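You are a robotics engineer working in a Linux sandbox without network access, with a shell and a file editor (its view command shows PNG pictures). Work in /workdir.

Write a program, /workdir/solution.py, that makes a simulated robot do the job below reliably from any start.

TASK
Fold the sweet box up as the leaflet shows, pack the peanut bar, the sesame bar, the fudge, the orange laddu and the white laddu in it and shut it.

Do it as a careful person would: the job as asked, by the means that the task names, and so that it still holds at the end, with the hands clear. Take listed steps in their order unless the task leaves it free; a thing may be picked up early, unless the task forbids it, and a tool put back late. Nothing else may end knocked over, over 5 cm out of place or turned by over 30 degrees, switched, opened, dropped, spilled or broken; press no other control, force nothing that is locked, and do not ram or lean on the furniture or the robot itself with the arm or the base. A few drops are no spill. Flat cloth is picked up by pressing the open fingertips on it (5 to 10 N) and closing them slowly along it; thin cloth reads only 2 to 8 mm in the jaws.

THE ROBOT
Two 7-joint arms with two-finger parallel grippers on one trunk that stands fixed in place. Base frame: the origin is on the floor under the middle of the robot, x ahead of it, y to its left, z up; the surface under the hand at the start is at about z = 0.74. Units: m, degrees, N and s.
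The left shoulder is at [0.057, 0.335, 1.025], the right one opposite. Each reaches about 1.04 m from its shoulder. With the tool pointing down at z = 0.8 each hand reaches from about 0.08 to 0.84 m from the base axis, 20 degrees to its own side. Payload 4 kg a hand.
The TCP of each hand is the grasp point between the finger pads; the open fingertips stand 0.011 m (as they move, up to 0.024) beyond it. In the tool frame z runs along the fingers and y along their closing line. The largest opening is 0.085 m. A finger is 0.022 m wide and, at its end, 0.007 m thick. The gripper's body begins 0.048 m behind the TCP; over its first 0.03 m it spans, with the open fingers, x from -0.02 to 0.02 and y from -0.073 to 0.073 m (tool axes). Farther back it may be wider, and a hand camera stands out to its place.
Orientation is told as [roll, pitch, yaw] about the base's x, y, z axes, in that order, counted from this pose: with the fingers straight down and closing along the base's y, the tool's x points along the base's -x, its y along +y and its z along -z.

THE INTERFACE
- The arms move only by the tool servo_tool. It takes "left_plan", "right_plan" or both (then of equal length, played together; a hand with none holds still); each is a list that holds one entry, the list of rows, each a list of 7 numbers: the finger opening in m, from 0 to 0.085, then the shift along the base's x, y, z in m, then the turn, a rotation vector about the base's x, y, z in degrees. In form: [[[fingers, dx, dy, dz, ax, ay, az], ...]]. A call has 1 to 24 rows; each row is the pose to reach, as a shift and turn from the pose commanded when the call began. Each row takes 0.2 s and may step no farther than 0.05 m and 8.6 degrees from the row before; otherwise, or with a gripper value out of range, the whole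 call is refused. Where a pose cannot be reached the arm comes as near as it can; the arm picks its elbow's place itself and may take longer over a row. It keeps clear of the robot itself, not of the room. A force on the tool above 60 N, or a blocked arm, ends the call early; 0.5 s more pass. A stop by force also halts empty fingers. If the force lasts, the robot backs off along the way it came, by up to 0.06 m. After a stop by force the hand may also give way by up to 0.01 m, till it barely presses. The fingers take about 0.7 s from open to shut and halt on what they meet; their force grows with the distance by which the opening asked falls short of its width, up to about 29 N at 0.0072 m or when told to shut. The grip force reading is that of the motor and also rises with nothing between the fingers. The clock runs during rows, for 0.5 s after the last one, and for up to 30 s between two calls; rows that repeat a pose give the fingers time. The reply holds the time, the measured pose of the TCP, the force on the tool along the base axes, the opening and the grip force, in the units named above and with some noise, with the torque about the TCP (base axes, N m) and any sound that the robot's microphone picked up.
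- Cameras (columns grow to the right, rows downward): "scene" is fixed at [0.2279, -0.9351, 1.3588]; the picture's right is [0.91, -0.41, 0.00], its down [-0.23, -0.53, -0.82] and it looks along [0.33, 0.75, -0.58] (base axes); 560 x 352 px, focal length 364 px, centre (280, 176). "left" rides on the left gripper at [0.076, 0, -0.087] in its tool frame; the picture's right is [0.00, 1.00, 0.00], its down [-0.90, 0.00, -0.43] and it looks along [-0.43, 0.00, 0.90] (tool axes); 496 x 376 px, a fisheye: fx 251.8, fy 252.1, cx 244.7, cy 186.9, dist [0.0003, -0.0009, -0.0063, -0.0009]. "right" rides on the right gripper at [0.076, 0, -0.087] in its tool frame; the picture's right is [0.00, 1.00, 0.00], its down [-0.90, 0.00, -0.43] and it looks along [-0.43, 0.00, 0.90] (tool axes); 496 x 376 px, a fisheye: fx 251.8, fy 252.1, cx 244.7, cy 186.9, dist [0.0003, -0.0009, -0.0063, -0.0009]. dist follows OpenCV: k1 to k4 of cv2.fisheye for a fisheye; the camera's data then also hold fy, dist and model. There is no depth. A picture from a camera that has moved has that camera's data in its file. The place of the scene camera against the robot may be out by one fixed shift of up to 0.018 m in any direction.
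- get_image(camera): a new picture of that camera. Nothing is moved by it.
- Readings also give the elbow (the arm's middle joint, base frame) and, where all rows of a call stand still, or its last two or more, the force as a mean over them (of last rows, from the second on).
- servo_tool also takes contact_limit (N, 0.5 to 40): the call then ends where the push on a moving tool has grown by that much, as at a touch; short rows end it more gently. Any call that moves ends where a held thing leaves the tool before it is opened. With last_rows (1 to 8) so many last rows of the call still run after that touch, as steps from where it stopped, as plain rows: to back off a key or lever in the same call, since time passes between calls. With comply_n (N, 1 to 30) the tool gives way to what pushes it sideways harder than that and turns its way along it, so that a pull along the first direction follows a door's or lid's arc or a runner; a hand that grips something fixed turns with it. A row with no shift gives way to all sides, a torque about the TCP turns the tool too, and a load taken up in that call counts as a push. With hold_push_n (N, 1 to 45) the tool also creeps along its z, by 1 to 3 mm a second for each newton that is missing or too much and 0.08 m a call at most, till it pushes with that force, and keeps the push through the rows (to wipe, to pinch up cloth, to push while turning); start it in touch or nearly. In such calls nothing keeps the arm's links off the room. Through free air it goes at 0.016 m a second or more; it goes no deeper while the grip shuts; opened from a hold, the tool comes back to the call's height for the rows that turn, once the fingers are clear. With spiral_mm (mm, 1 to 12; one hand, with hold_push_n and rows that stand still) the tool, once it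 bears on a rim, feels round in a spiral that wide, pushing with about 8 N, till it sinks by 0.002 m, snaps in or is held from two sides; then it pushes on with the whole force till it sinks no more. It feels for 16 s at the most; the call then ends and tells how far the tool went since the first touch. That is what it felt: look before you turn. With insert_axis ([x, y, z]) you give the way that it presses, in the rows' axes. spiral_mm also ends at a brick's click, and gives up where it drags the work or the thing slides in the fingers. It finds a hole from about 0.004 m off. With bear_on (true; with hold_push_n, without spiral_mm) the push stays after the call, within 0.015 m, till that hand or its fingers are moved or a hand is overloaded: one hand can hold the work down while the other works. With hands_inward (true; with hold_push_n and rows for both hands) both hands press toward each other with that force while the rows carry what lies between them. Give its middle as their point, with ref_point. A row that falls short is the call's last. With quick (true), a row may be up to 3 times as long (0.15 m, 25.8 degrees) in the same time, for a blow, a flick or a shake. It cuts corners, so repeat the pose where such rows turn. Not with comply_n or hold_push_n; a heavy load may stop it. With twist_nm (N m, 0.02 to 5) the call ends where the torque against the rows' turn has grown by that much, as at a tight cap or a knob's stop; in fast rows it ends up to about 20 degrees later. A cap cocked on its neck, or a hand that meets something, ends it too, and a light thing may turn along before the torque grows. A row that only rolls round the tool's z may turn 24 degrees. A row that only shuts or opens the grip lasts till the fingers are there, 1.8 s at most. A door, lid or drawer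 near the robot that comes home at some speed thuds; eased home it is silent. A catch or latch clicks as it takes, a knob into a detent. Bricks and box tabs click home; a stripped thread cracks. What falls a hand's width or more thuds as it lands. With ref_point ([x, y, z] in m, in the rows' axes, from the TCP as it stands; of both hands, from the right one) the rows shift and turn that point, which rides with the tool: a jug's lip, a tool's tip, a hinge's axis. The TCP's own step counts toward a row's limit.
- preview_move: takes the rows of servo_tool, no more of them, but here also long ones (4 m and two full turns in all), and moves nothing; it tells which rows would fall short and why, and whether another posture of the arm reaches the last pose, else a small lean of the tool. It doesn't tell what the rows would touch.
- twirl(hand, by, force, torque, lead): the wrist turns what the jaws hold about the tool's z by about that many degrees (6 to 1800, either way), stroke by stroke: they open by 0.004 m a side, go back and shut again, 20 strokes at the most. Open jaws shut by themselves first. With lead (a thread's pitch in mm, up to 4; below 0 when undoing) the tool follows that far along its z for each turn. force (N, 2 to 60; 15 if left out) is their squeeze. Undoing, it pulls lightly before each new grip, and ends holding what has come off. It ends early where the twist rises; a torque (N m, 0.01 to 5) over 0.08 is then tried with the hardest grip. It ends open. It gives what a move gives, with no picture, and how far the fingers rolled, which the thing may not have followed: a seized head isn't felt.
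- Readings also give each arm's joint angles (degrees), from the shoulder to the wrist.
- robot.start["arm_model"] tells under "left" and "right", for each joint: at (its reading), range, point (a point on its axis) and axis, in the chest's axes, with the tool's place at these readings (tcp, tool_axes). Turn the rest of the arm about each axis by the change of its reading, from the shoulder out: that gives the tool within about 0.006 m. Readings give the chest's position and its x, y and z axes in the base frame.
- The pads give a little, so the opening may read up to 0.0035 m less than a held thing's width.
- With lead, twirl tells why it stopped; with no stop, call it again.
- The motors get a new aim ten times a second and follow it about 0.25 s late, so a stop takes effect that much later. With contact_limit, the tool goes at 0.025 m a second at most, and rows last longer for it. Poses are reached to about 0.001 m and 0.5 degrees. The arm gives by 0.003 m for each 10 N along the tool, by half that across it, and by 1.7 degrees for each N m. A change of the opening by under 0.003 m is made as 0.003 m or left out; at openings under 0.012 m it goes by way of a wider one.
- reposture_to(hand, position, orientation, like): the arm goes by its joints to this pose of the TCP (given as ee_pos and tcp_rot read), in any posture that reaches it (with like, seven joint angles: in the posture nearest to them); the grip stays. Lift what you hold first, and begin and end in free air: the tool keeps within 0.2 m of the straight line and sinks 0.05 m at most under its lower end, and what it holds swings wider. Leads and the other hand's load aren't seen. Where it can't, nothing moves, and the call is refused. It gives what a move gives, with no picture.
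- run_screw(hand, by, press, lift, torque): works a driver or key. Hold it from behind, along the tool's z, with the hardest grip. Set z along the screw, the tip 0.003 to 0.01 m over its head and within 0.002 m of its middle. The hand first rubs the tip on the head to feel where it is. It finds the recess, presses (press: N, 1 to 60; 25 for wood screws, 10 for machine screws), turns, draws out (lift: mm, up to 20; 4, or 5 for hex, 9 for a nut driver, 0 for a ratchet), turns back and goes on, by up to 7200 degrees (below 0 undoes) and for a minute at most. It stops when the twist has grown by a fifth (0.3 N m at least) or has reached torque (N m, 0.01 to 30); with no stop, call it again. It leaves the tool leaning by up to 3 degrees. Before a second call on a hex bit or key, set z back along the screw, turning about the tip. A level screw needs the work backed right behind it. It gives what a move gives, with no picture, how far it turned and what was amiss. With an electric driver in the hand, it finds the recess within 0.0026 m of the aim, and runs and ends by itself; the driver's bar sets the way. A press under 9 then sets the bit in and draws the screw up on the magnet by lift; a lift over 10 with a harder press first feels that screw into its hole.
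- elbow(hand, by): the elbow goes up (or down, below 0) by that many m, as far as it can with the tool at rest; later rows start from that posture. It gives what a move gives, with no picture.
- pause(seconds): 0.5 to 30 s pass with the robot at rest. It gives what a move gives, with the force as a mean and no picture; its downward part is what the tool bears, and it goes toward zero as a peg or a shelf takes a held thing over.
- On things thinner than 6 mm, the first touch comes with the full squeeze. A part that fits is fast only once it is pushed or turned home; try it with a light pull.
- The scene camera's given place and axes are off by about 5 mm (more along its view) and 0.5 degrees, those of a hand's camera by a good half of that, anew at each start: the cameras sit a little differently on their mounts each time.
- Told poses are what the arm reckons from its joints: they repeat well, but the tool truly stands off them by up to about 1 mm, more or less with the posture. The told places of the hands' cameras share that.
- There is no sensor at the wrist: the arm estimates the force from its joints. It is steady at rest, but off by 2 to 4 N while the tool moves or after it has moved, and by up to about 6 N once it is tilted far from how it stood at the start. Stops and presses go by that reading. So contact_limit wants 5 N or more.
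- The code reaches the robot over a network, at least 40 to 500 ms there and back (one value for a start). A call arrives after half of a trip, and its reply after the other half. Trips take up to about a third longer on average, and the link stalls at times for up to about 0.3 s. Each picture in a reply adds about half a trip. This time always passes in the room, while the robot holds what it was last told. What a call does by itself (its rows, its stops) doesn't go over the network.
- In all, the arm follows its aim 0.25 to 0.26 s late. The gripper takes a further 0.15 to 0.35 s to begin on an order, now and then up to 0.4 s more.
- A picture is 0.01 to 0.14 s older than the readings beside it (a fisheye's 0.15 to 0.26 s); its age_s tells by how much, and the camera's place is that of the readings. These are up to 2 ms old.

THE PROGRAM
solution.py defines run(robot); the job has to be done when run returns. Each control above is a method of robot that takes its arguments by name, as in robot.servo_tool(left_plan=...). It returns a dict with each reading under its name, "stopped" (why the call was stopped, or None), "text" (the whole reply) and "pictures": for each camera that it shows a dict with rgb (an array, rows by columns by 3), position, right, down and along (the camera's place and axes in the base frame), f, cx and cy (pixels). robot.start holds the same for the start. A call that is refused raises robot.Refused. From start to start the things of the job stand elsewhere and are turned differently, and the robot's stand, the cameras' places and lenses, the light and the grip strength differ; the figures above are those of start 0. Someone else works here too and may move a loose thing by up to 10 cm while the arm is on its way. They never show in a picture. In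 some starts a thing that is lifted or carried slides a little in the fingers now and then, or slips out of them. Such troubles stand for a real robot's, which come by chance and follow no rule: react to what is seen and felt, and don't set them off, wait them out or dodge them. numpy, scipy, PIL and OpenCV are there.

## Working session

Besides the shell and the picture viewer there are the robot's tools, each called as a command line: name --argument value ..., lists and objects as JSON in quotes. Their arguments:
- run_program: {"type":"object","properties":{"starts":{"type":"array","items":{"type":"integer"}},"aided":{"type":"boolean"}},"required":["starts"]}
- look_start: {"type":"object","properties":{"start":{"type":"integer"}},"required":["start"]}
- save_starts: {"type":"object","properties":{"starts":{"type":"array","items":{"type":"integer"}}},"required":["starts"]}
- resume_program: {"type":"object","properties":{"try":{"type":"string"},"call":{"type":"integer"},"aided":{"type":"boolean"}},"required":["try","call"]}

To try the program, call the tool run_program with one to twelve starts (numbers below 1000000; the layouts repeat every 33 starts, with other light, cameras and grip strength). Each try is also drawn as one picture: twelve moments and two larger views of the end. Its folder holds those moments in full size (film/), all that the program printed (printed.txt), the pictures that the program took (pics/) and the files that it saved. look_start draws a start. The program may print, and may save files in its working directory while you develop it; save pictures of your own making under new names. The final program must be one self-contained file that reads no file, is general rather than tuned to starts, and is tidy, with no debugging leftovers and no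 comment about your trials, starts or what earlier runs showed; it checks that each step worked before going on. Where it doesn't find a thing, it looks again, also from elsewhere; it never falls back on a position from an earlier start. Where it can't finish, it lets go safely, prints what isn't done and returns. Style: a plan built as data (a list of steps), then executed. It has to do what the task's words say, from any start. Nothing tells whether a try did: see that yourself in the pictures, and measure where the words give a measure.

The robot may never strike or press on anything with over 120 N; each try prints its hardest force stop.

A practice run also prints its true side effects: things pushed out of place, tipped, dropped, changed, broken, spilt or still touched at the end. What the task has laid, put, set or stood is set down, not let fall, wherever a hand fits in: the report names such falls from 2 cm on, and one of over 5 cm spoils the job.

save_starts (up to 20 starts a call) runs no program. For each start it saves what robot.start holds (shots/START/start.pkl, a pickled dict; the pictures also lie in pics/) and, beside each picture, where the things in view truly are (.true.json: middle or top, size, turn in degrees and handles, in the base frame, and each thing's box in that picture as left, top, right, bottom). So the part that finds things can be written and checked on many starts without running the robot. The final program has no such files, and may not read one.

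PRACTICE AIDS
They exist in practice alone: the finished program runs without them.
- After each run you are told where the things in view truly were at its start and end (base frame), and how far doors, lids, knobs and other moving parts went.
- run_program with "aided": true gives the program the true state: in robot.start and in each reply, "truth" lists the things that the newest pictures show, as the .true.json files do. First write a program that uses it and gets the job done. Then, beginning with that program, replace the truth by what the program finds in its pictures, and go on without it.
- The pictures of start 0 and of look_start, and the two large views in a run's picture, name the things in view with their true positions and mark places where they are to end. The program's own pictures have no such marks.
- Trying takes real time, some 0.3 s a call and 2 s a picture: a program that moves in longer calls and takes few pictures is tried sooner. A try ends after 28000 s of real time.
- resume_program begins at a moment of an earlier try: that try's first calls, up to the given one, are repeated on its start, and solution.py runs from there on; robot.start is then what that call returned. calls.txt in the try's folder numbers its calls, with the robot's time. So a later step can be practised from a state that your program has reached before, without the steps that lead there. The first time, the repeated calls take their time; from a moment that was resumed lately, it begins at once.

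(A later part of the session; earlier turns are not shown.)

run_program --starts '[133,130,128,1010,996,19]' --aided true

```text
start 133: the program ran to its end; ended at 1187 s after 620 calls; force stops 0; side effects: wj fudge was dropped, not set down; fudge was let fall 7 cm into its place; picture: runs/090_start133/film.png
truly, at the start (base frame, m): sweet box middle [0.596, -0.326, 0.741], turned 172.0 degrees; peanut bar middle [0.62, 0.061, 0.75], turned 104.0 degrees; sweet box inside top [0.596, -0.328, 0.743], turned 172.0 degrees; sesame bar middle [0.528, 0.067, 0.75], turned -9.0 degrees; fudge middle [0.634, 0.146, 0.751], turned 8.0 degrees; orange laddu middle [0.517, 0.189, 0.756], turned -37.0 degrees; white laddu middle [0.756, 0.044, 0.756], turned -58.0 degrees; sweet box right side middle [0.48, -0.31, 0.741], turned to 0.0 degrees (shut 90.0, open 0.0); sweet box right front ear middle [0.496, -0.189, 0.741], turned to -0.0 degrees (shut 90.0, open 0.0); sweet box right back ear middle [0.463, -0.431, 0.741], turned to 0.0 degrees (shut 90.0, open 0.0); sweet box front wall middle [0.612, -0.205, 0.741], turned to -0.0 degrees (shut 90.0, open 0.0); sweet box back wall middle [0.579, -0.447, 0.741], turned to -0.0 degrees (shut 90.0, open 0.0); sweet box wall top middle [0.616, -0.177, 0.741], turned to -0.0 degrees (shut 90.0, open 0.0); sweet box inner wall middle [0.62, -0.148, 0.741], turned to 0.0 degrees (shut 90.0, open 0.0); sweet box right lid wing middle [0.457, -0.552, 0.741], turned to 0.0 degrees (shut 90.0, open 0.0); sweet box left side middle [0.712, -0.342, 0.741], turned to 0.0 degrees (shut 90.0, open 0.0)
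truly, at the end (base frame, m): sweet box middle [0.517, -0.172, 0.741], turned -180.0 degrees; peanut bar middle [0.546, -0.208, 0.753], turned 0.0 degrees; sweet box inside top [0.517, -0.173, 0.743], turned -180.0 degrees; sesame bar middle [0.486, -0.208, 0.753], turned 0.0 degrees; fudge middle [0.544, -0.047, 0.751], turned 6.0 degrees; orange laddu middle [0.517, 0.189, 0.756], turned -37.0 degrees; white laddu middle [0.756, 0.044, 0.756], turned -58.0 degrees; sweet box wall top middle [0.516, -0.078, 0.793], turned to 89.2 degrees (shut 90.0, open 0.0); sweet box front wall middle [0.516, -0.075, 0.767], turned to 89.4 degrees (shut 90.0, open 0.0); sweet box inner wall middle [0.516, -0.082, 0.767], turned to 90.0 degrees (shut 90.0, open 0.0); sweet box left front ear middle [0.579, -0.078, 0.767], turned to 89.6 degrees (shut 90.0, open 0.0); sweet box left side middle [0.608, -0.171, 0.767], turned to 89.5 degrees (shut 90.0, open 0.0); sweet box lid flap middle [0.517, -0.482, 0.871], turned to 44.6 degrees (shut 90.0, open 0.0); sweet box right side middle [0.425, -0.172, 0.767], turned to 89.5 degrees (shut 90.0, open 0.0); sweet box left back ear middle [0.58, -0.265, 0.767], turned to 89.1 degrees (shut 90.0, open 0.0); sweet box right back ear middle [0.454, -0.265, 0.767], turned to 89.7 degrees (shut 90.0, open 0.0)
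truly, parts that move: sweet box right side turns from 90 (shut) to 0 (open) degrees: 0 at the start, 0 to 161.6 on the way, 89.5 at the end; sweet box right front ear turns from 90 (shut) to 0 (open) degrees: -0 at the start, -78.9 to 132.4 on the way, 89.6 at the end; sweet box right back ear turns from 90 (shut) to 0 (open) degrees: 0 at the start, -78.9 to 172 on the way, 89.7 at the end; sweet box front wall turns from 90 (shut) to 0 (open) degrees: -0 at the start, -0 to 91.6 on the way, 89.4 at the end; sweet box back wall turns from 90 (shut) to 0 (open) degrees: -0 at the start, -1 to 28.3 on the way, 27.6 at the end; sweet box wall top turns from 90 (shut) to 0 (open) degrees: -0 at the start, -0 to 93.4 on the way, 89.2 at the end; sweet box inner wall turns from 90 (shut) to 0 (open) degrees: 0 at the start, 0 to 120.2 on the way, 90 at the end; sweet box right lid wing turns from 90 (shut) to 0 (open) degrees: 0 at the start, 0 to 168 on the way, 91.1 at the end

start 130: the program ran to its end; ended at 1178 s after 657 calls; force stops 0; side effects: none; picture: runs/090_start130/film.png
truly, at the start (base frame, m): sweet box middle [0.657, -0.264, 0.741], turned 179.0 degrees; peanut bar middle [0.668, 0.03, 0.75], turned 24.0 degrees; sweet box inside top [0.657, -0.265, 0.743], turned 179.0 degrees; sesame bar middle [0.742, 0.245, 0.75], turned 71.0 degrees; fudge middle [0.563, 0.061, 0.751], turned 139.0 degrees; orange laddu middle [0.81, 0.063, 0.756], turned 83.0 degrees; white laddu middle [0.695, 0.156, 0.756], turned -118.0 degrees; sweet box right front ear middle [0.542, -0.14, 0.741], turned to -0.0 degrees (shut 90.0, open 0.0); sweet box right side middle [0.54, -0.262, 0.741], turned to 0.0 degrees (shut 90.0, open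 0.0); sweet box front wall middle [0.659, -0.141, 0.741], turned to -0.0 degrees (shut 90.0, open 0.0); sweet box wall top middle [0.659, -0.113, 0.741], turned to -0.0 degrees (shut 90.0, open 0.0); sweet box inner wall middle [0.659, -0.084, 0.741], turned to 0.0 degrees (shut 90.0, open 0.0); sweet box right back ear middle [0.538, -0.384, 0.741], turned to 0.0 degrees (shut 90.0, open 0.0); sweet box back wall middle [0.655, -0.386, 0.741], turned to -0.0 degrees (shut 90.0, open 0.0); sweet box left front ear middle [0.776, -0.143, 0.741], turned to -0.0 degrees (shut 90.0, open 0.0); sweet box left side middle [0.774, -0.265, 0.741], turned to 0.0 degrees (shut 90.0, open 0.0)
truly, at the end (base frame, m): sweet box inside top [0.569, -0.127, 0.743], turned 177.0 degrees; sweet box wall top middle [0.573, -0.032, 0.793], turned to 89.2 degrees (shut 90.0, open 0.0); sweet box front wall middle [0.573, -0.028, 0.767], turned to 89.4 degrees (shut 90.0, open 0.0); sweet box lid flap middle [0.573, -0.04, 0.769], turned to 86.7 degrees (shut 90.0, open 0.0); sweet box inner wall middle [0.573, -0.035, 0.767], turned to 90.0 degrees (shut 90.0, open 0.0); sweet box back wall middle [0.564, -0.223, 0.767], turned to 87.6 degrees (shut 90.0, open 0.0); sweet box lid middle [0.568, -0.132, 0.791], turned to 93.0 degrees (shut 90.0, open 0.0); sweet box right lid wing middle [0.483, -0.125, 0.771], turned to 94.9 degrees (shut 90.0, open 0.0); sweet box right side middle [0.477, -0.121, 0.767], turned to 89.4 degrees (shut 90.0, open 0.0); sweet box left lid wing middle [0.656, -0.133, 0.771], turned to 89.3 degrees (shut 90.0, open 0.0); sweet box left side middle [0.66, -0.129, 0.767], turned to 89.4 degrees (shut 90.0, open 0.0); leaflet middle [0.959, -0.183, 0.873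], turned -92.0 degrees
truly, parts that move: sweet box right front ear turns from 90 (shut) to 0 (open) degrees: -0 at the start, -78.9 to 133.3 on the way, 89.6 at the end; sweet box right side turns from 90 (shut) to 0 (open) degrees: 0 at the start, 0 to 161.6 on the way, 89.4 at the end; sweet box front wall turns from 90 (shut) to 0 (open) degrees: -0 at the start, -0 to 91.5 on the way, 89.4 at the end; sweet box wall top turns from 90 (shut) to 0 (open) degrees: -0 at the start, -0 to 92.5 on the way, 89.2 at the end; sweet box inner wall turns from 90 (shut) to 0 (open) degrees: 0 at the start, 0 to 110.7 on the way, 90 at the end; sweet box right back ear turns from 90 (shut) to 0 (open) degrees: 0 at the start, -78.9 to 172 on the way, 89.4 at the end; sweet box back wall turns from 90 (shut) to 0 (open) degrees: -0 at the start, -0.8 to 90.5 on the way, 87.6 at the end; sweet box left front ear turns from 90 (shut) to 0 (open) degrees: -0 at the start, -73.5 to 129.5 on the way, 89.6 at the end

start 128: the program ran to its end; ended at 1177 s after 648 calls; force stops 0; side effects: wj fudge was dropped, not set down; fudge was let fall 6 cm into its place; picture: runs/090_start128/film.png
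truly, at the start (base frame, m): sweet box middle [0.639, -0.202, 0.741], turned -173.0 degrees; peanut bar middle [0.682, 0.074, 0.75], turned -79.0 degrees; sweet box inside top [0.639, -0.204, 0.743], turned -173.0 degrees; sesame bar middle [0.591, 0.171, 0.75], turned -28.0 degrees; fudge middle [0.844, 0.193, 0.751], turned -98.0 degrees; orange laddu middle [0.502, 0.168, 0.756], turned -63.0 degrees; white laddu middle [0.678, 0.278, 0.756], turned -19.0 degrees; sweet box right side middle [0.523, -0.217, 0.741], turned to 0.0 degrees (shut 90.0, open 0.0); sweet box right front ear middle [0.508, -0.095, 0.741], turned to -0.0 degrees (shut 90.0, open 0.0); sweet box right back ear middle [0.538, -0.337, 0.741], turned to 0.0 degrees (shut 90.0, open 0.0); sweet box front wall middle [0.624, -0.081, 0.741], turned to -0.0 degrees (shut 90.0, open 0.0); sweet box back wall middle [0.654, -0.323, 0.741], turned to -0.0 degrees (shut 90.0, open 0.0); sweet box wall top middle [0.62, -0.052, 0.741], turned to -0.0 degrees (shut 90.0, open 0.0); sweet box inner wall middle [0.617, -0.024, 0.741], turned to 0.0 degrees (shut 90.0, open 0.0); sweet box left side middle [0.755, -0.188, 0.741], turned to 0.0 degrees (shut 90.0, open 0.0); sweet box right lid wing middle [0.563, -0.456, 0.741], turned to 0.0 degrees (shut 90.0, open 0.0)
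truly, at the end (base frame, m): sweet box middle [0.568, -0.112, 0.741], turned 180.0 degrees; peanut bar middle [0.6, -0.147, 0.753], turned 0.0 degrees; sweet box inside top [0.568, -0.113, 0.743], turned 180.0 degrees; sesame bar middle [0.54, -0.146, 0.753], turned 0.0 degrees; fudge middle [0.578, 0.07, 0.762], turned -155.0 degrees; orange laddu middle [0.547, 0.214, 0.756], turned -66.0 degrees; white laddu middle [0.678, 0.278, 0.756], turned -19.0 degrees; sweet box lid flap middle [0.567, -0.422, 0.871], turned to 42.8 degrees (shut 90.0, open 0.0); sweet box left lid wing middle [0.654, -0.328, 0.828], turned to 90.0 degrees (shut 90.0, open 0.0); sweet box right lid wing middle [0.481, -0.328, 0.827], turned to 92.8 degrees (shut 90.0, open 0.0); sweet box lid middle [0.567, -0.335, 0.808], turned to 0.2 degrees (shut 90.0, open 0.0); sweet box right side middle [0.476, -0.111, 0.767], turned to 89.2 degrees (shut 90.0, open 0.0); sweet box wall top middle [0.568, -0.018, 0.793], turned to 86.5 degrees (shut 90.0, open 0.0); sweet box right back ear middle [0.504, -0.205, 0.767], turned to 89.1 degrees (shut 90.0, open 0.0); sweet box inner wall middle [0.568, -0.022, 0.768], turned to 92.7 degrees (shut 90.0, open 0.0); sweet box front wall middle [0.568, -0.015, 0.767], turned to 89.4 degrees (shut 90.0, open 0.0)
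truly, parts that move: sweet box right side turns from 90 (shut) to 0 (open) degrees: 0 at the start, 0 to 161.3 on the way, 89.2 at the end; sweet box right front ear turns from 90 (shut) to 0 (open) degrees: -0 at the start, -78.7 to 133.7 on the way, 89.6 at the end; sweet box right back ear turns from 90 (shut) to 0 (open) degrees: 0 at the start, -78.7 to 172 on the way, 89.1 at the end; sweet box front wall turns from 90 (shut) to 0 (open) degrees: -0 at the start, -0 to 92 on the way, 89.4 at the end; sweet box back wall turns from 90 (shut) to 0 (open) degrees: -0 at the start, -0.8 to 28 on the way, 27.7 at the end; sweet box wall top turns from 90 (shut) to 0 (open) degrees: -0 at the start, -0 to 91.3 on the way, 86.5 at the end; sweet box inner wall turns from 90 (shut) to 0 (open) degrees: 0 at the start, 0 to 120.7 on the way, 92.7 at the end; sweet box left side turns from 90 (shut) to 0 (open) degrees: 0 at the start, -0.1 to 160.9 on the way, 89.2 at the end

start 1010: the program ran to its end; ended at 1086 s after 652 calls; force stops 0; side effects: none; picture: runs/090_start1010/film.png
truly, at the start (base frame, m): sweet box middle [0.599, -0.271, 0.741], turned 170.0 degrees; peanut bar middle [0.577, 0.024, 0.75], turned -92.0 degrees; sweet box inside top [0.598, -0.273, 0.743], turned 170.0 degrees; sesame bar middle [0.807, -0.012, 0.75], turned 16.0 degrees; fudge middle [0.459, 0.102, 0.751], turned 53.0 degrees; orange laddu middle [0.705, -0.027, 0.756], turned 117.0 degrees; white laddu middle [0.427, -0.076, 0.756], turned 117.0 degrees; sweet box right back ear middle [0.462, -0.37, 0.741], turned to 0.0 degrees (shut 90.0, open 0.0); sweet box back wall middle [0.577, -0.391, 0.741], turned to -0.0 degrees (shut 90.0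, open 0.0); sweet box right side middle [0.483, -0.25, 0.741], turned to 0.0 degrees (shut 90.0, open 0.0); sweet box right lid wing middle [0.449, -0.49, 0.741], turned to 0.0 degrees (shut 90.0, open 0.0); sweet box lid middle [0.555, -0.506, 0.741], turned to 0.0 degrees (shut 90.0, open 0.0); sweet box left back ear middle [0.692, -0.412, 0.741], turned to 0.0 degrees (shut 90.0, open 0.0); sweet box left side middle [0.714, -0.292, 0.741], turned to 0.0 degrees (shut 90.0, open 0.0); sweet box right front ear middle [0.506, -0.129, 0.741], turned to -0.0 degrees (shut 90.0, open 0.0); sweet box left lid wing middle [0.66, -0.529, 0.741], turned to 0.0 degrees (shut 90.0, open 0.0)
truly, at the end (base frame, m): sweet box inside top [0.465, -0.21, 0.743], turned -179.0 degrees; sweet box wall top middle [0.463, -0.115, 0.792], turned to 90.7 degrees (shut 90.0, open 0.0); sweet box front wall middle [0.463, -0.111, 0.767], turned to 89.4 degrees (shut 90.0, open 0.0); sweet box inner wall middle [0.463, -0.118, 0.767], turned to 88.5 degrees (shut 90.0, open 0.0); sweet box lid flap middle [0.463, -0.123, 0.769], turned to 86.4 degrees (shut 90.0, open 0.0); sweet box back wall middle [0.466, -0.306, 0.767], turned to 87.6 degrees (shut 90.0, open 0.0); sweet box lid middle [0.465, -0.215, 0.791], turned to 93.3 degrees (shut 90.0, open 0.0); sweet box right lid wing middle [0.379, -0.213, 0.771], turned to 92.2 degrees (shut 90.0, open 0.0); sweet box right side middle [0.373, -0.21, 0.767], turned to 89.6 degrees (shut 90.0, open 0.0); sweet box left lid wing middle [0.552, -0.211, 0.771], turned to 89.2 degrees (shut 90.0, open 0.0); sweet box left side middle [0.556, -0.207, 0.767], turned to 89.6 degrees (shut 90.0, open 0.0); leaflet middle [0.864, -0.384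, 0.873], turned -92.0 degrees
truly, parts that move: sweet box right back ear turns from 90 (shut) to 0 (open) degrees: 0 at the start, -78.9 to 172 on the way, 89.4 at the end; sweet box back wall turns from 90 (shut) to 0 (open) degrees: -0 at the start, -1 to 90.5 on the way, 87.6 at the end; sweet box right side turns from 90 (shut) to 0 (open) degrees: 0 at the start, 0 to 161.7 on the way, 89.6 at the end; sweet box right lid wing turns from 90 (shut) to 0 (open) degrees: 0 at the start, 0 to 172 on the way, 92.2 at the end; sweet box lid turns from 90 (shut) to 0 (open) degrees: 0 at the start, -1 to 93.3 on the way, 93.3 at the end; sweet box left back ear turns from 90 (shut) to 0 (open) degrees: 0 at the start, -78.8 to 172 on the way, 89.4 at the end; sweet box left side turns from 90 (shut) to 0 (open) degrees: 0 at the start, 0 to 161.3 on the way, 89.6 at the end; sweet box right front ear turns from 90 (shut) to 0 (open) degrees: -0 at the start, -78.9 to 133.1 on the way, 89.6 at the end

start 996: the program ran to its end; ended at 1006 s after 633 calls; force stops 0; side effects: none; picture: runs/090_start996/film.png
truly, at the start (base frame, m): sweet box middle [0.632, -0.28, 0.741], turned 166.0 degrees; peanut bar middle [0.779, 0.12, 0.75], turned -14.0 degrees; sweet box inside top [0.632, -0.281, 0.743], turned 166.0 degrees; sesame bar middle [0.544, 0.156, 0.75], turned 136.0 degrees; fudge middle [0.58, -0.016, 0.751], turned -50.0 degrees; orange laddu middle [0.454, -0.078, 0.756], turned -30.0 degrees; white laddu middle [0.71, 0.001, 0.756], turned -29.0 degrees; sweet box right side middle [0.518, -0.252, 0.741], turned to 0.0 degrees (shut 90.0, open 0.0); sweet box right back ear middle [0.489, -0.37, 0.741], turned to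 0.0 degrees (shut 90.0, open 0.0); sweet box back wall middle [0.603, -0.398, 0.741], turned to -0.0 degrees (shut 90.0, open 0.0); sweet box right front ear middle [0.548, -0.133, 0.741], turned to -0.0 degrees (shut 90.0, open 0.0); sweet box front wall middle [0.661, -0.161, 0.741], turned to -0.0 degrees (shut 90.0, open 0.0); sweet box left side middle [0.746, -0.308, 0.741], turned to 0.0 degrees (shut 90.0, open 0.0); sweet box right lid wing middle [0.47, -0.49, 0.741], turned to 0.0 degrees (shut 90.0, open 0.0); sweet box left back ear middle [0.717, -0.426, 0.741], turned to 0.0 degrees (shut 90.0, open 0.0); sweet box wall top middle [0.668, -0.133, 0.741], turned to -0.0 degrees (shut 90.0, open 0.0)
truly, at the end (base frame, m): sweet box inside top [0.518, -0.165, 0.743], turned 180.0 degrees; sweet box wall top middle [0.519, -0.069, 0.793], turned to 87.5 degrees (shut 90.0, open 0.0); sweet box front wall middle [0.519, -0.066, 0.767], turned to 89.4 degrees (shut 90.0, open 0.0); sweet box inner wall middle [0.519, -0.073, 0.768], turned to 91.7 degrees (shut 90.0, open 0.0); sweet box lid flap middle [0.519, -0.078, 0.768], turned to 87.0 degrees (shut 90.0, open 0.0); sweet box back wall middle [0.518, -0.26, 0.767], turned to 88.2 degrees (shut 90.0, open 0.0); sweet box lid middle [0.518, -0.17, 0.791], turned to 92.9 degrees (shut 90.0, open 0.0); sweet box right lid wing middle [0.431, -0.166, 0.771], turned to 90.3 degrees (shut 90.0, open 0.0); sweet box right side middle [0.427, -0.163, 0.767], turned to 89.4 degrees (shut 90.0, open 0.0); sweet box left lid wing middle [0.606, -0.167, 0.771], turned to 89.0 degrees (shut 90.0, open 0.0); sweet box left side middle [0.61, -0.163, 0.767], turned to 89.4 degrees (shut 90.0, open 0.0)
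truly, parts that move: sweet box right side turns from 90 (shut) to 0 (open) degrees: 0 at the start, 0 to 161.6 on the way, 89.4 at the end; sweet box right back ear turns from 90 (shut) to 0 (open) degrees: 0 at the start, -78.9 to 172 on the way, 89.5 at the end; sweet box back wall turns from 90 (shut) to 0 (open) degrees: -0 at the start, -1.2 to 90.5 on the way, 88.2 at the end; sweet box right front ear turns from 90 (shut) to 0 (open) degrees: -0 at the start, -78.9 to 133.3 on the way, 89.6 at the end; sweet box front wall turns from 90 (shut) to 0 (open) degrees: -0 at the start, -0 to 91.7 on the way, 89.4 at the end; sweet box left side turns from 90 (shut) to 0 (open) degrees: 0 at the start, 0 to 160.6 on the way, 89.4 at the end; sweet box right lid wing turns from 90 (shut) to 0 (open) degrees: 0 at the start, 0 to 168.9 on the way, 90.3 at the end; sweet box left back ear turns from 90 (shut) to 0 (open) degrees: 0 at the start, -75.6 to 172 on the way, 89.5 at the end

start 19: the program ran to its end; ended at 815 s after 488 calls; force stops 0; side effects: wj gram broken; sesame bar was let fall 3 cm into its place; picture: runs/090_start19/film.png
truly, at the start (base frame, m): sweet box middle [0.613, -0.16, 0.741], turned 179.0 degrees; peanut bar middle [0.688, 0.139, 0.75], turned -86.0 degrees; sweet box inside top [0.613, -0.162, 0.743], turned 179.0 degrees; sesame bar middle [0.655, 0.297, 0.75], turned -92.0 degrees; fudge middle [0.493, 0.278, 0.751], turned 94.0 degrees; orange laddu middle [0.519, 0.138, 0.756], turned 178.0 degrees; white laddu middle [0.795, 0.105, 0.756], turned 117.0 degrees; sweet box right side middle [0.496, -0.158, 0.741], turned to 0.0 degrees (shut 90.0, open 0.0); sweet box right front ear middle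 [0.498, -0.036, 0.741], turned to -0.0 degrees (shut 90.0, open 0.0); sweet box right back ear middle [0.495, -0.28, 0.741], turned to 0.0 degrees (shut 90.0, open 0.0); sweet box front wall middle [0.615, -0.038, 0.741], turned to -0.0 degrees (shut 90.0, open 0.0); sweet box wall top middle [0.615, -0.009, 0.741], turned to -0.0 degrees (shut 90.0, open 0.0); sweet box inner wall middle [0.616, 0.02, 0.741], turned to 0.0 degrees (shut 90.0, open 0.0); sweet box back wall middle [0.612, -0.282, 0.741], turned to -0.0 degrees (shut 90.0, open 0.0); sweet box left side middle [0.73, -0.162, 0.741], turned to 0.0 degrees (shut 90.0, open 0.0); sweet box left front ear middle [0.732, -0.039, 0.741], turned to -0.0 degrees (shut 90.0, open 0.0)
truly, at the end (base frame, m): sweet box middle [0.516, -0.171, 0.741], turned 180.0 degrees; peanut bar middle [0.546, -0.206, 0.753], turned 180.0 degrees; sweet box inside top [0.516, -0.173, 0.743], turned 180.0 degrees; sesame bar middle [0.635, 0.127, 0.76], turned 9.0 degrees; fudge middle [0.493, 0.278, 0.751], turned 94.0 degrees; orange laddu middle [0.594, 0.091, 0.755], turned 179.0 degrees; white laddu middle [0.795, 0.105, 0.756], turned 117.0 degrees; sweet box lid flap middle [0.514, -0.484, 0.866], turned to 44.5 degrees (shut 90.0, open 0.0); sweet box left front ear middle [0.579, -0.078, 0.767], turned to 89.6 degrees (shut 90.0, open 0.0); sweet box wall top middle [0.516, -0.078, 0.793], turned to 86.8 degrees (shut 90.0, open 0.0); sweet box front wall middle [0.516, -0.074, 0.767], turned to 89.4 degrees (shut 90.0, open 0.0); sweet box inner wall middle [0.516, -0.082, 0.768], turned to 92.4 degrees (shut 90.0, open 0.0); sweet box right lid wing middle [0.428, -0.389, 0.825], turned to 91.5 degrees (shut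 90.0, open 0.0); sweet box left lid wing middle [0.602, -0.39, 0.825], turned to 88.9 degrees (shut 90.0, open 0.0); sweet box lid middle [0.515, -0.396, 0.805], turned to -0.3 degrees (shut 90.0, open 0.0); sweet box left side middle [0.608, -0.172, 0.767], turned to 89.1 degrees (shut 90.0, open 0.0)
truly, parts that move: sweet box right side turns from 90 (shut) to 0 (open) degrees: 0 at the start, 0 to 161.4 on the way, 89.2 at the end; sweet box right front ear turns from 90 (shut) to 0 (open) degrees: -0 at the start, -78.9 to 131.5 on the way, 89.6 at the end; sweet box right back ear turns from 90 (shut) to 0 (open) degrees: 0 at the start, -78.9 to 172 on the way, 88.3 at the end; sweet box front wall turns from 90 (shut) to 0 (open) degrees: -0 at the start, -0 to 91.8 on the way, 89.4 at the end; sweet box wall top turns from 90 (shut) to 0 (open) degrees: -0 at the start, -0 to 91.1 on the way, 86.8 at the end; sweet box inner wall turns from 90 (shut) to 0 (open) degrees: 0 at the start, 0 to 121.1 on the way, 92.4 at the end; sweet box back wall turns from 90 (shut) to 0 (open) degrees: -0 at the start, -1.8 to 27.3 on the way, 26.7 at the end; sweet box left side turns from 90 (shut) to 0 (open) degrees: 0 at the start, 0 to 161 on the way, 89.1 at the end
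```

```bash
cd /workdir; for s in 133 128 19; do echo "== $s"; grep -E "^(DD|XX|!G|!J)" runs/090_start$s/log.txt | sed -E 's/( [01]\.[0-9]+ \[[^]]*\])\1/\1/; s/^DD +//; s/pack the [a-z ]*: //; s/ +/ /g' | grep -v '|$' | cut -c1-110 | sed -n "/staged $([ $s = 19 ] && echo sesame || echo fudge)/,\$p"; done; for s in 130 1010 996; do echo "== $s"; grep -E "^(XX|!G|!J)" runs/090_start$s/log.txt | grep -v "hasn't arrived" | cut -c1-90; done
```

```text
== 133
staged fudge 63
F580 true [28. 75.] y6 t0 | 0.65 [0,4,2,0,0] 0.52 [-59,-150,0,0,0]
XX 582 the fudge hasn't arrived
XX 594 the fudge has been moved
XX 606 the fudge has been moved
XX 618 the fudge has been moved
XX FAILED
== 128
staged fudge 62
F532 true [ 9. 137.] y25 t90 | 0.63 [21,-216,2,0,0]
F538 true [-84. 51.] y25 t90 | 0.55 [0,-2,14,0,-90]
XX 568 not found: fudge
XX 594 not found: fudge
XX 620 not found: fudge
XX 646 not found: fudge
XX FAILED
== 19
staged sesame bar 132
F387 true [37. 99.] y46 t0 | 0.82 [1,0,48,0,180]
XX 389 the sesame bar hasn't arrived
staged sesame bar 73
F419 true [16. 37.] y0 t53 | 0.76 [1,1,179,56,0] 0.75 [1,1,176,57,1]
F425 true [-1. -1.] y0 t53 | 0.77 [0,1,4,-56,0]
F437 true [18. 0.] y4 t90 | 0.88 [1,2,4,0,-90] 0.88 [0,2,4,0,90]
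XX 439 the fingers came down on the sesame bar
F453 true [-1. -2.] y4 t90 | 0.87 [0,1,4,0,90]
F465 true [13. 0.] y6 t42 | 0.75 [-2,2,8,0,180]
XX 470 the fingers came down on the sesame bar
XX 485 row 1 steps farther than a row can; nothing moved ty
XX FAILED
== 130
== 1010
!J 394 left 20 48 -1 97 -13 -3 13
!J 395 left 20 52 -2 97 -12 -6 13
!J 396 left 22 45 1 95 -13 3 13
== 996
XX 35 clear the work place: the orange laddu has been moved
```

```bash
cd /workdir && python3 - <<'E'
import glob,re,collections
R=collections.defaultdict(list)
for f in sorted(glob.glob('runs/090*/log.txt')):
    L=open(f).read().split('\n'); staged=False; name=''
    for i,l in enumerate(L):
        if l.startswith('=='): name=l.split()[4] if 'pack' in l else 'aside'
        if 'DD staged' in l: staged=True
        m=re.search(r'carry:(\d+).* w([\d.]+) g(\d+) ask([\d.]+)',l)
        if m and m[1]=='11':
            R[name,staged].append(f"{float(m[2])-float(m[4]):.1f}/{m[3]}"); staged=False
for k in sorted(R): print(k,*R[k])
E
```

```text
('aside', False) 1.0/1 1.2/2 0.6/3 0.5/1 0.5/2 0.9/2
('fudge', False) 0.6/1 0.3/0 0.3/0 0.5/1
('fudge', True) 0.2/0 0.3/0 0.2/0 0.6/0 0.5/0
('orange', False) 1.0/2 0.9/2 0.3/2
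('orange', True) 0.4/0 0.2/0 0.5/0
('peanut', False) 1.0/1 0.1/4 0.6/2 0.3/0 0.8/3 -0.3/0 0.2/2 2.2/5 0.4/2
('peanut', True) 0.5/0 0.5/0 -0.3/0 0.5/0 0.6/0 0.6/0 -0.3/0 -0.5/0 -0.3/0 0.4/0 -0.3/0 -0.3/0
('sesame', False) 0.5/2 0.5/1 0.3/2 0.6/3 0.3/1 -0.3/0 0.4/0 0.4/3
('sesame', True) 0.2/0 0.2/0 0.5/0 0.4/0 -0.3/0 0.6/0 0.3/0 0.3/0 -0.3/0 0.4/0 0.4/0 -0.3/0
('white', False) 1.1/1 0.9/1 1.0/2
('white', True) -0.2/0 0.0/0 0.5/0
```

```bash
cd /workdir && sed -n '/F425/,/XX FAILED/p' runs/090_start19/log.txt | grep -vE "view_over|^ V|find_box|let_go" | cut -c1-120 | head -48; python3 - <<'E'
import pickle,cv2,numpy as np
ims=[]
for r,ns in (('133',(594,)),('128',(536,)),('19',(425,437,465))):
    P=pickle.load(open(f'/workdir/runs/090_start{r}/out.pkl','rb'))['pics']
    for p in P:
        if p['n'] in ns:
            im=cv2.resize(p['pic']['rgb'][:,:,::-1].copy(),(372,282)); cv2.putText(im,f"{r}:{p['n']}",(5,22),0,.7,(0,0,255),2); ims.append(im)
    if r=='19':
        last=None
        for p in P:
            t=[t['centre'][:2] for t in p['truth'] or [] if t['name']=='orange laddu']
            if t and t!=last: print(p['n'],t); last=t
cv2.imwrite('/workdir/tmp/m.png',np.hstack(ims))
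E
```

```text
DD  F425 true [-1. -1.] y0 t53 | 0.77 [0,1,4,-56,0] 0.77 [0,1,4,-56,0]
 S425 sesame 0.77 e[-0, 1]
  426 lay_flat:11 t686 L25,102,106
  427 lay_flat:12 t688 L26,102,61
  428 lay_flat:23 t690 L25,102,62 w39.6 g6
  429 lay_flat:24 t693 L95,300,74 w38.9 g4
  430 lay_flat:26 t698 L98,269,9 w67.2 g3 fl(-0 -0 7)
  431 lay_flat:27 t699 L97,271,120
DD  F437 true [18.  0.] y4 t90 | 0.88 [1,2,4,0,-90] 0.88 [0,2,4,0,90]
 S437 sesame 0.88 e[1, 2]
  438 lay_flat:11 t721 L114,295,61 fl(1 1 3)
  439 lay_flat:12 t724 L115,295,24 fl(-0 2 3)
!! 439 stopped in row 4 (left hand): the force on the tool changed by as much as was asked; the commanded pose now lies 
XX 439 pack the sesame bar: the fingers came down on the sesame bar
  445 pack:2 t734 L-36,56,85 R0,-277,229
DD  F453 true [-1. -2.] y4 t90 | 0.87 [0,1,4,0,90] 0.87 [0,1,4,0,90]
 S453 sesame 0.87 e[0, 1]
  454 lay_flat:11 t754 L113,298,62
  455 lay_flat:12 t757 L113,298,17
  456 lay_flat:23 t758 L113,298,18 w18.7 g4
  457 lay_flat:24 t760 L125,300,34 w18.7 g4
  458 lay_flat:26 t764 L66,295,32
  459 lay_flat:27 t765 L65,294,121
DD  F465 true [13.  0.] y6 t42 | 0.75 [-2,2,8,0,180] 0.75 [-2,2,8,0,180]
 S465 sesame 0.75 e[-2, 2]
 S467 sesame 0.82 e[-2, 1]
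  468 carry:4 t787 L106,299,42 w60.0 g0 ask60.0
 A469 0.61 [-2.  7.]
  470 carry:6 t790 L106,299,17 w60.0 g0 ask60.0
!! 470 stopped in row 3 (left hand): the force on the tool changed by as much as was asked; the commanded pose now lies 
XX 470 pack the sesame bar: the fingers came down on the sesame bar
  476 pack:2 t800 L-35,55,86 fl(1 3 3) R-0,-277,230
 S480 sesame 0.84 e[-1, 1]
  481 carry:4 t807 L108,298,43 w60.0 g0 ask60.0
 A482 0.63 [-2.  6.]
  483 carry:6 t809 L107,298,7 w60.0 g0 ask60.0
  484 close_on:5 t811 L108,297,8 w40.8 g5
  485 carry:11 t812 L96,270,50 w39.1 g0 ask38.7
!! 485 stopped in row 5 (left hand): the held thing left the tool; the commanded pose is now the measured one
XX 485 pack the sesame bar: row 1 steps farther than a row can; nothing moved ty
    return _move(a,paths,step,**o)
  File "solution.py", line 238, in move
    self.reading = self.robot.servo_tool(**plans, **options)
                   ~~~~~~~~~~~~~~~~~~~~~^^^^^^^^^^^^^^^^^^^^
  File "solution.py", line 1837, in servo_tool
    r=s.last=s.r.servo_tool(**k); s.n+=1; j=s.job; j.arms.reading=r
             ~~~~~~~~~~~~~~^^^^^
1 [[0.519, 0.138]]
366 [[0.597, 0.104]]
433 [[0.603, 0.101]]
440 [[0.604, 0.1]]
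443 [[0.601, 0.098]]
461 [[0.595, 0.094]]
471 [[0.595, 0.092]]
474 [[0.595, 0.091]]
486 [[0.594, 0.091]]
```

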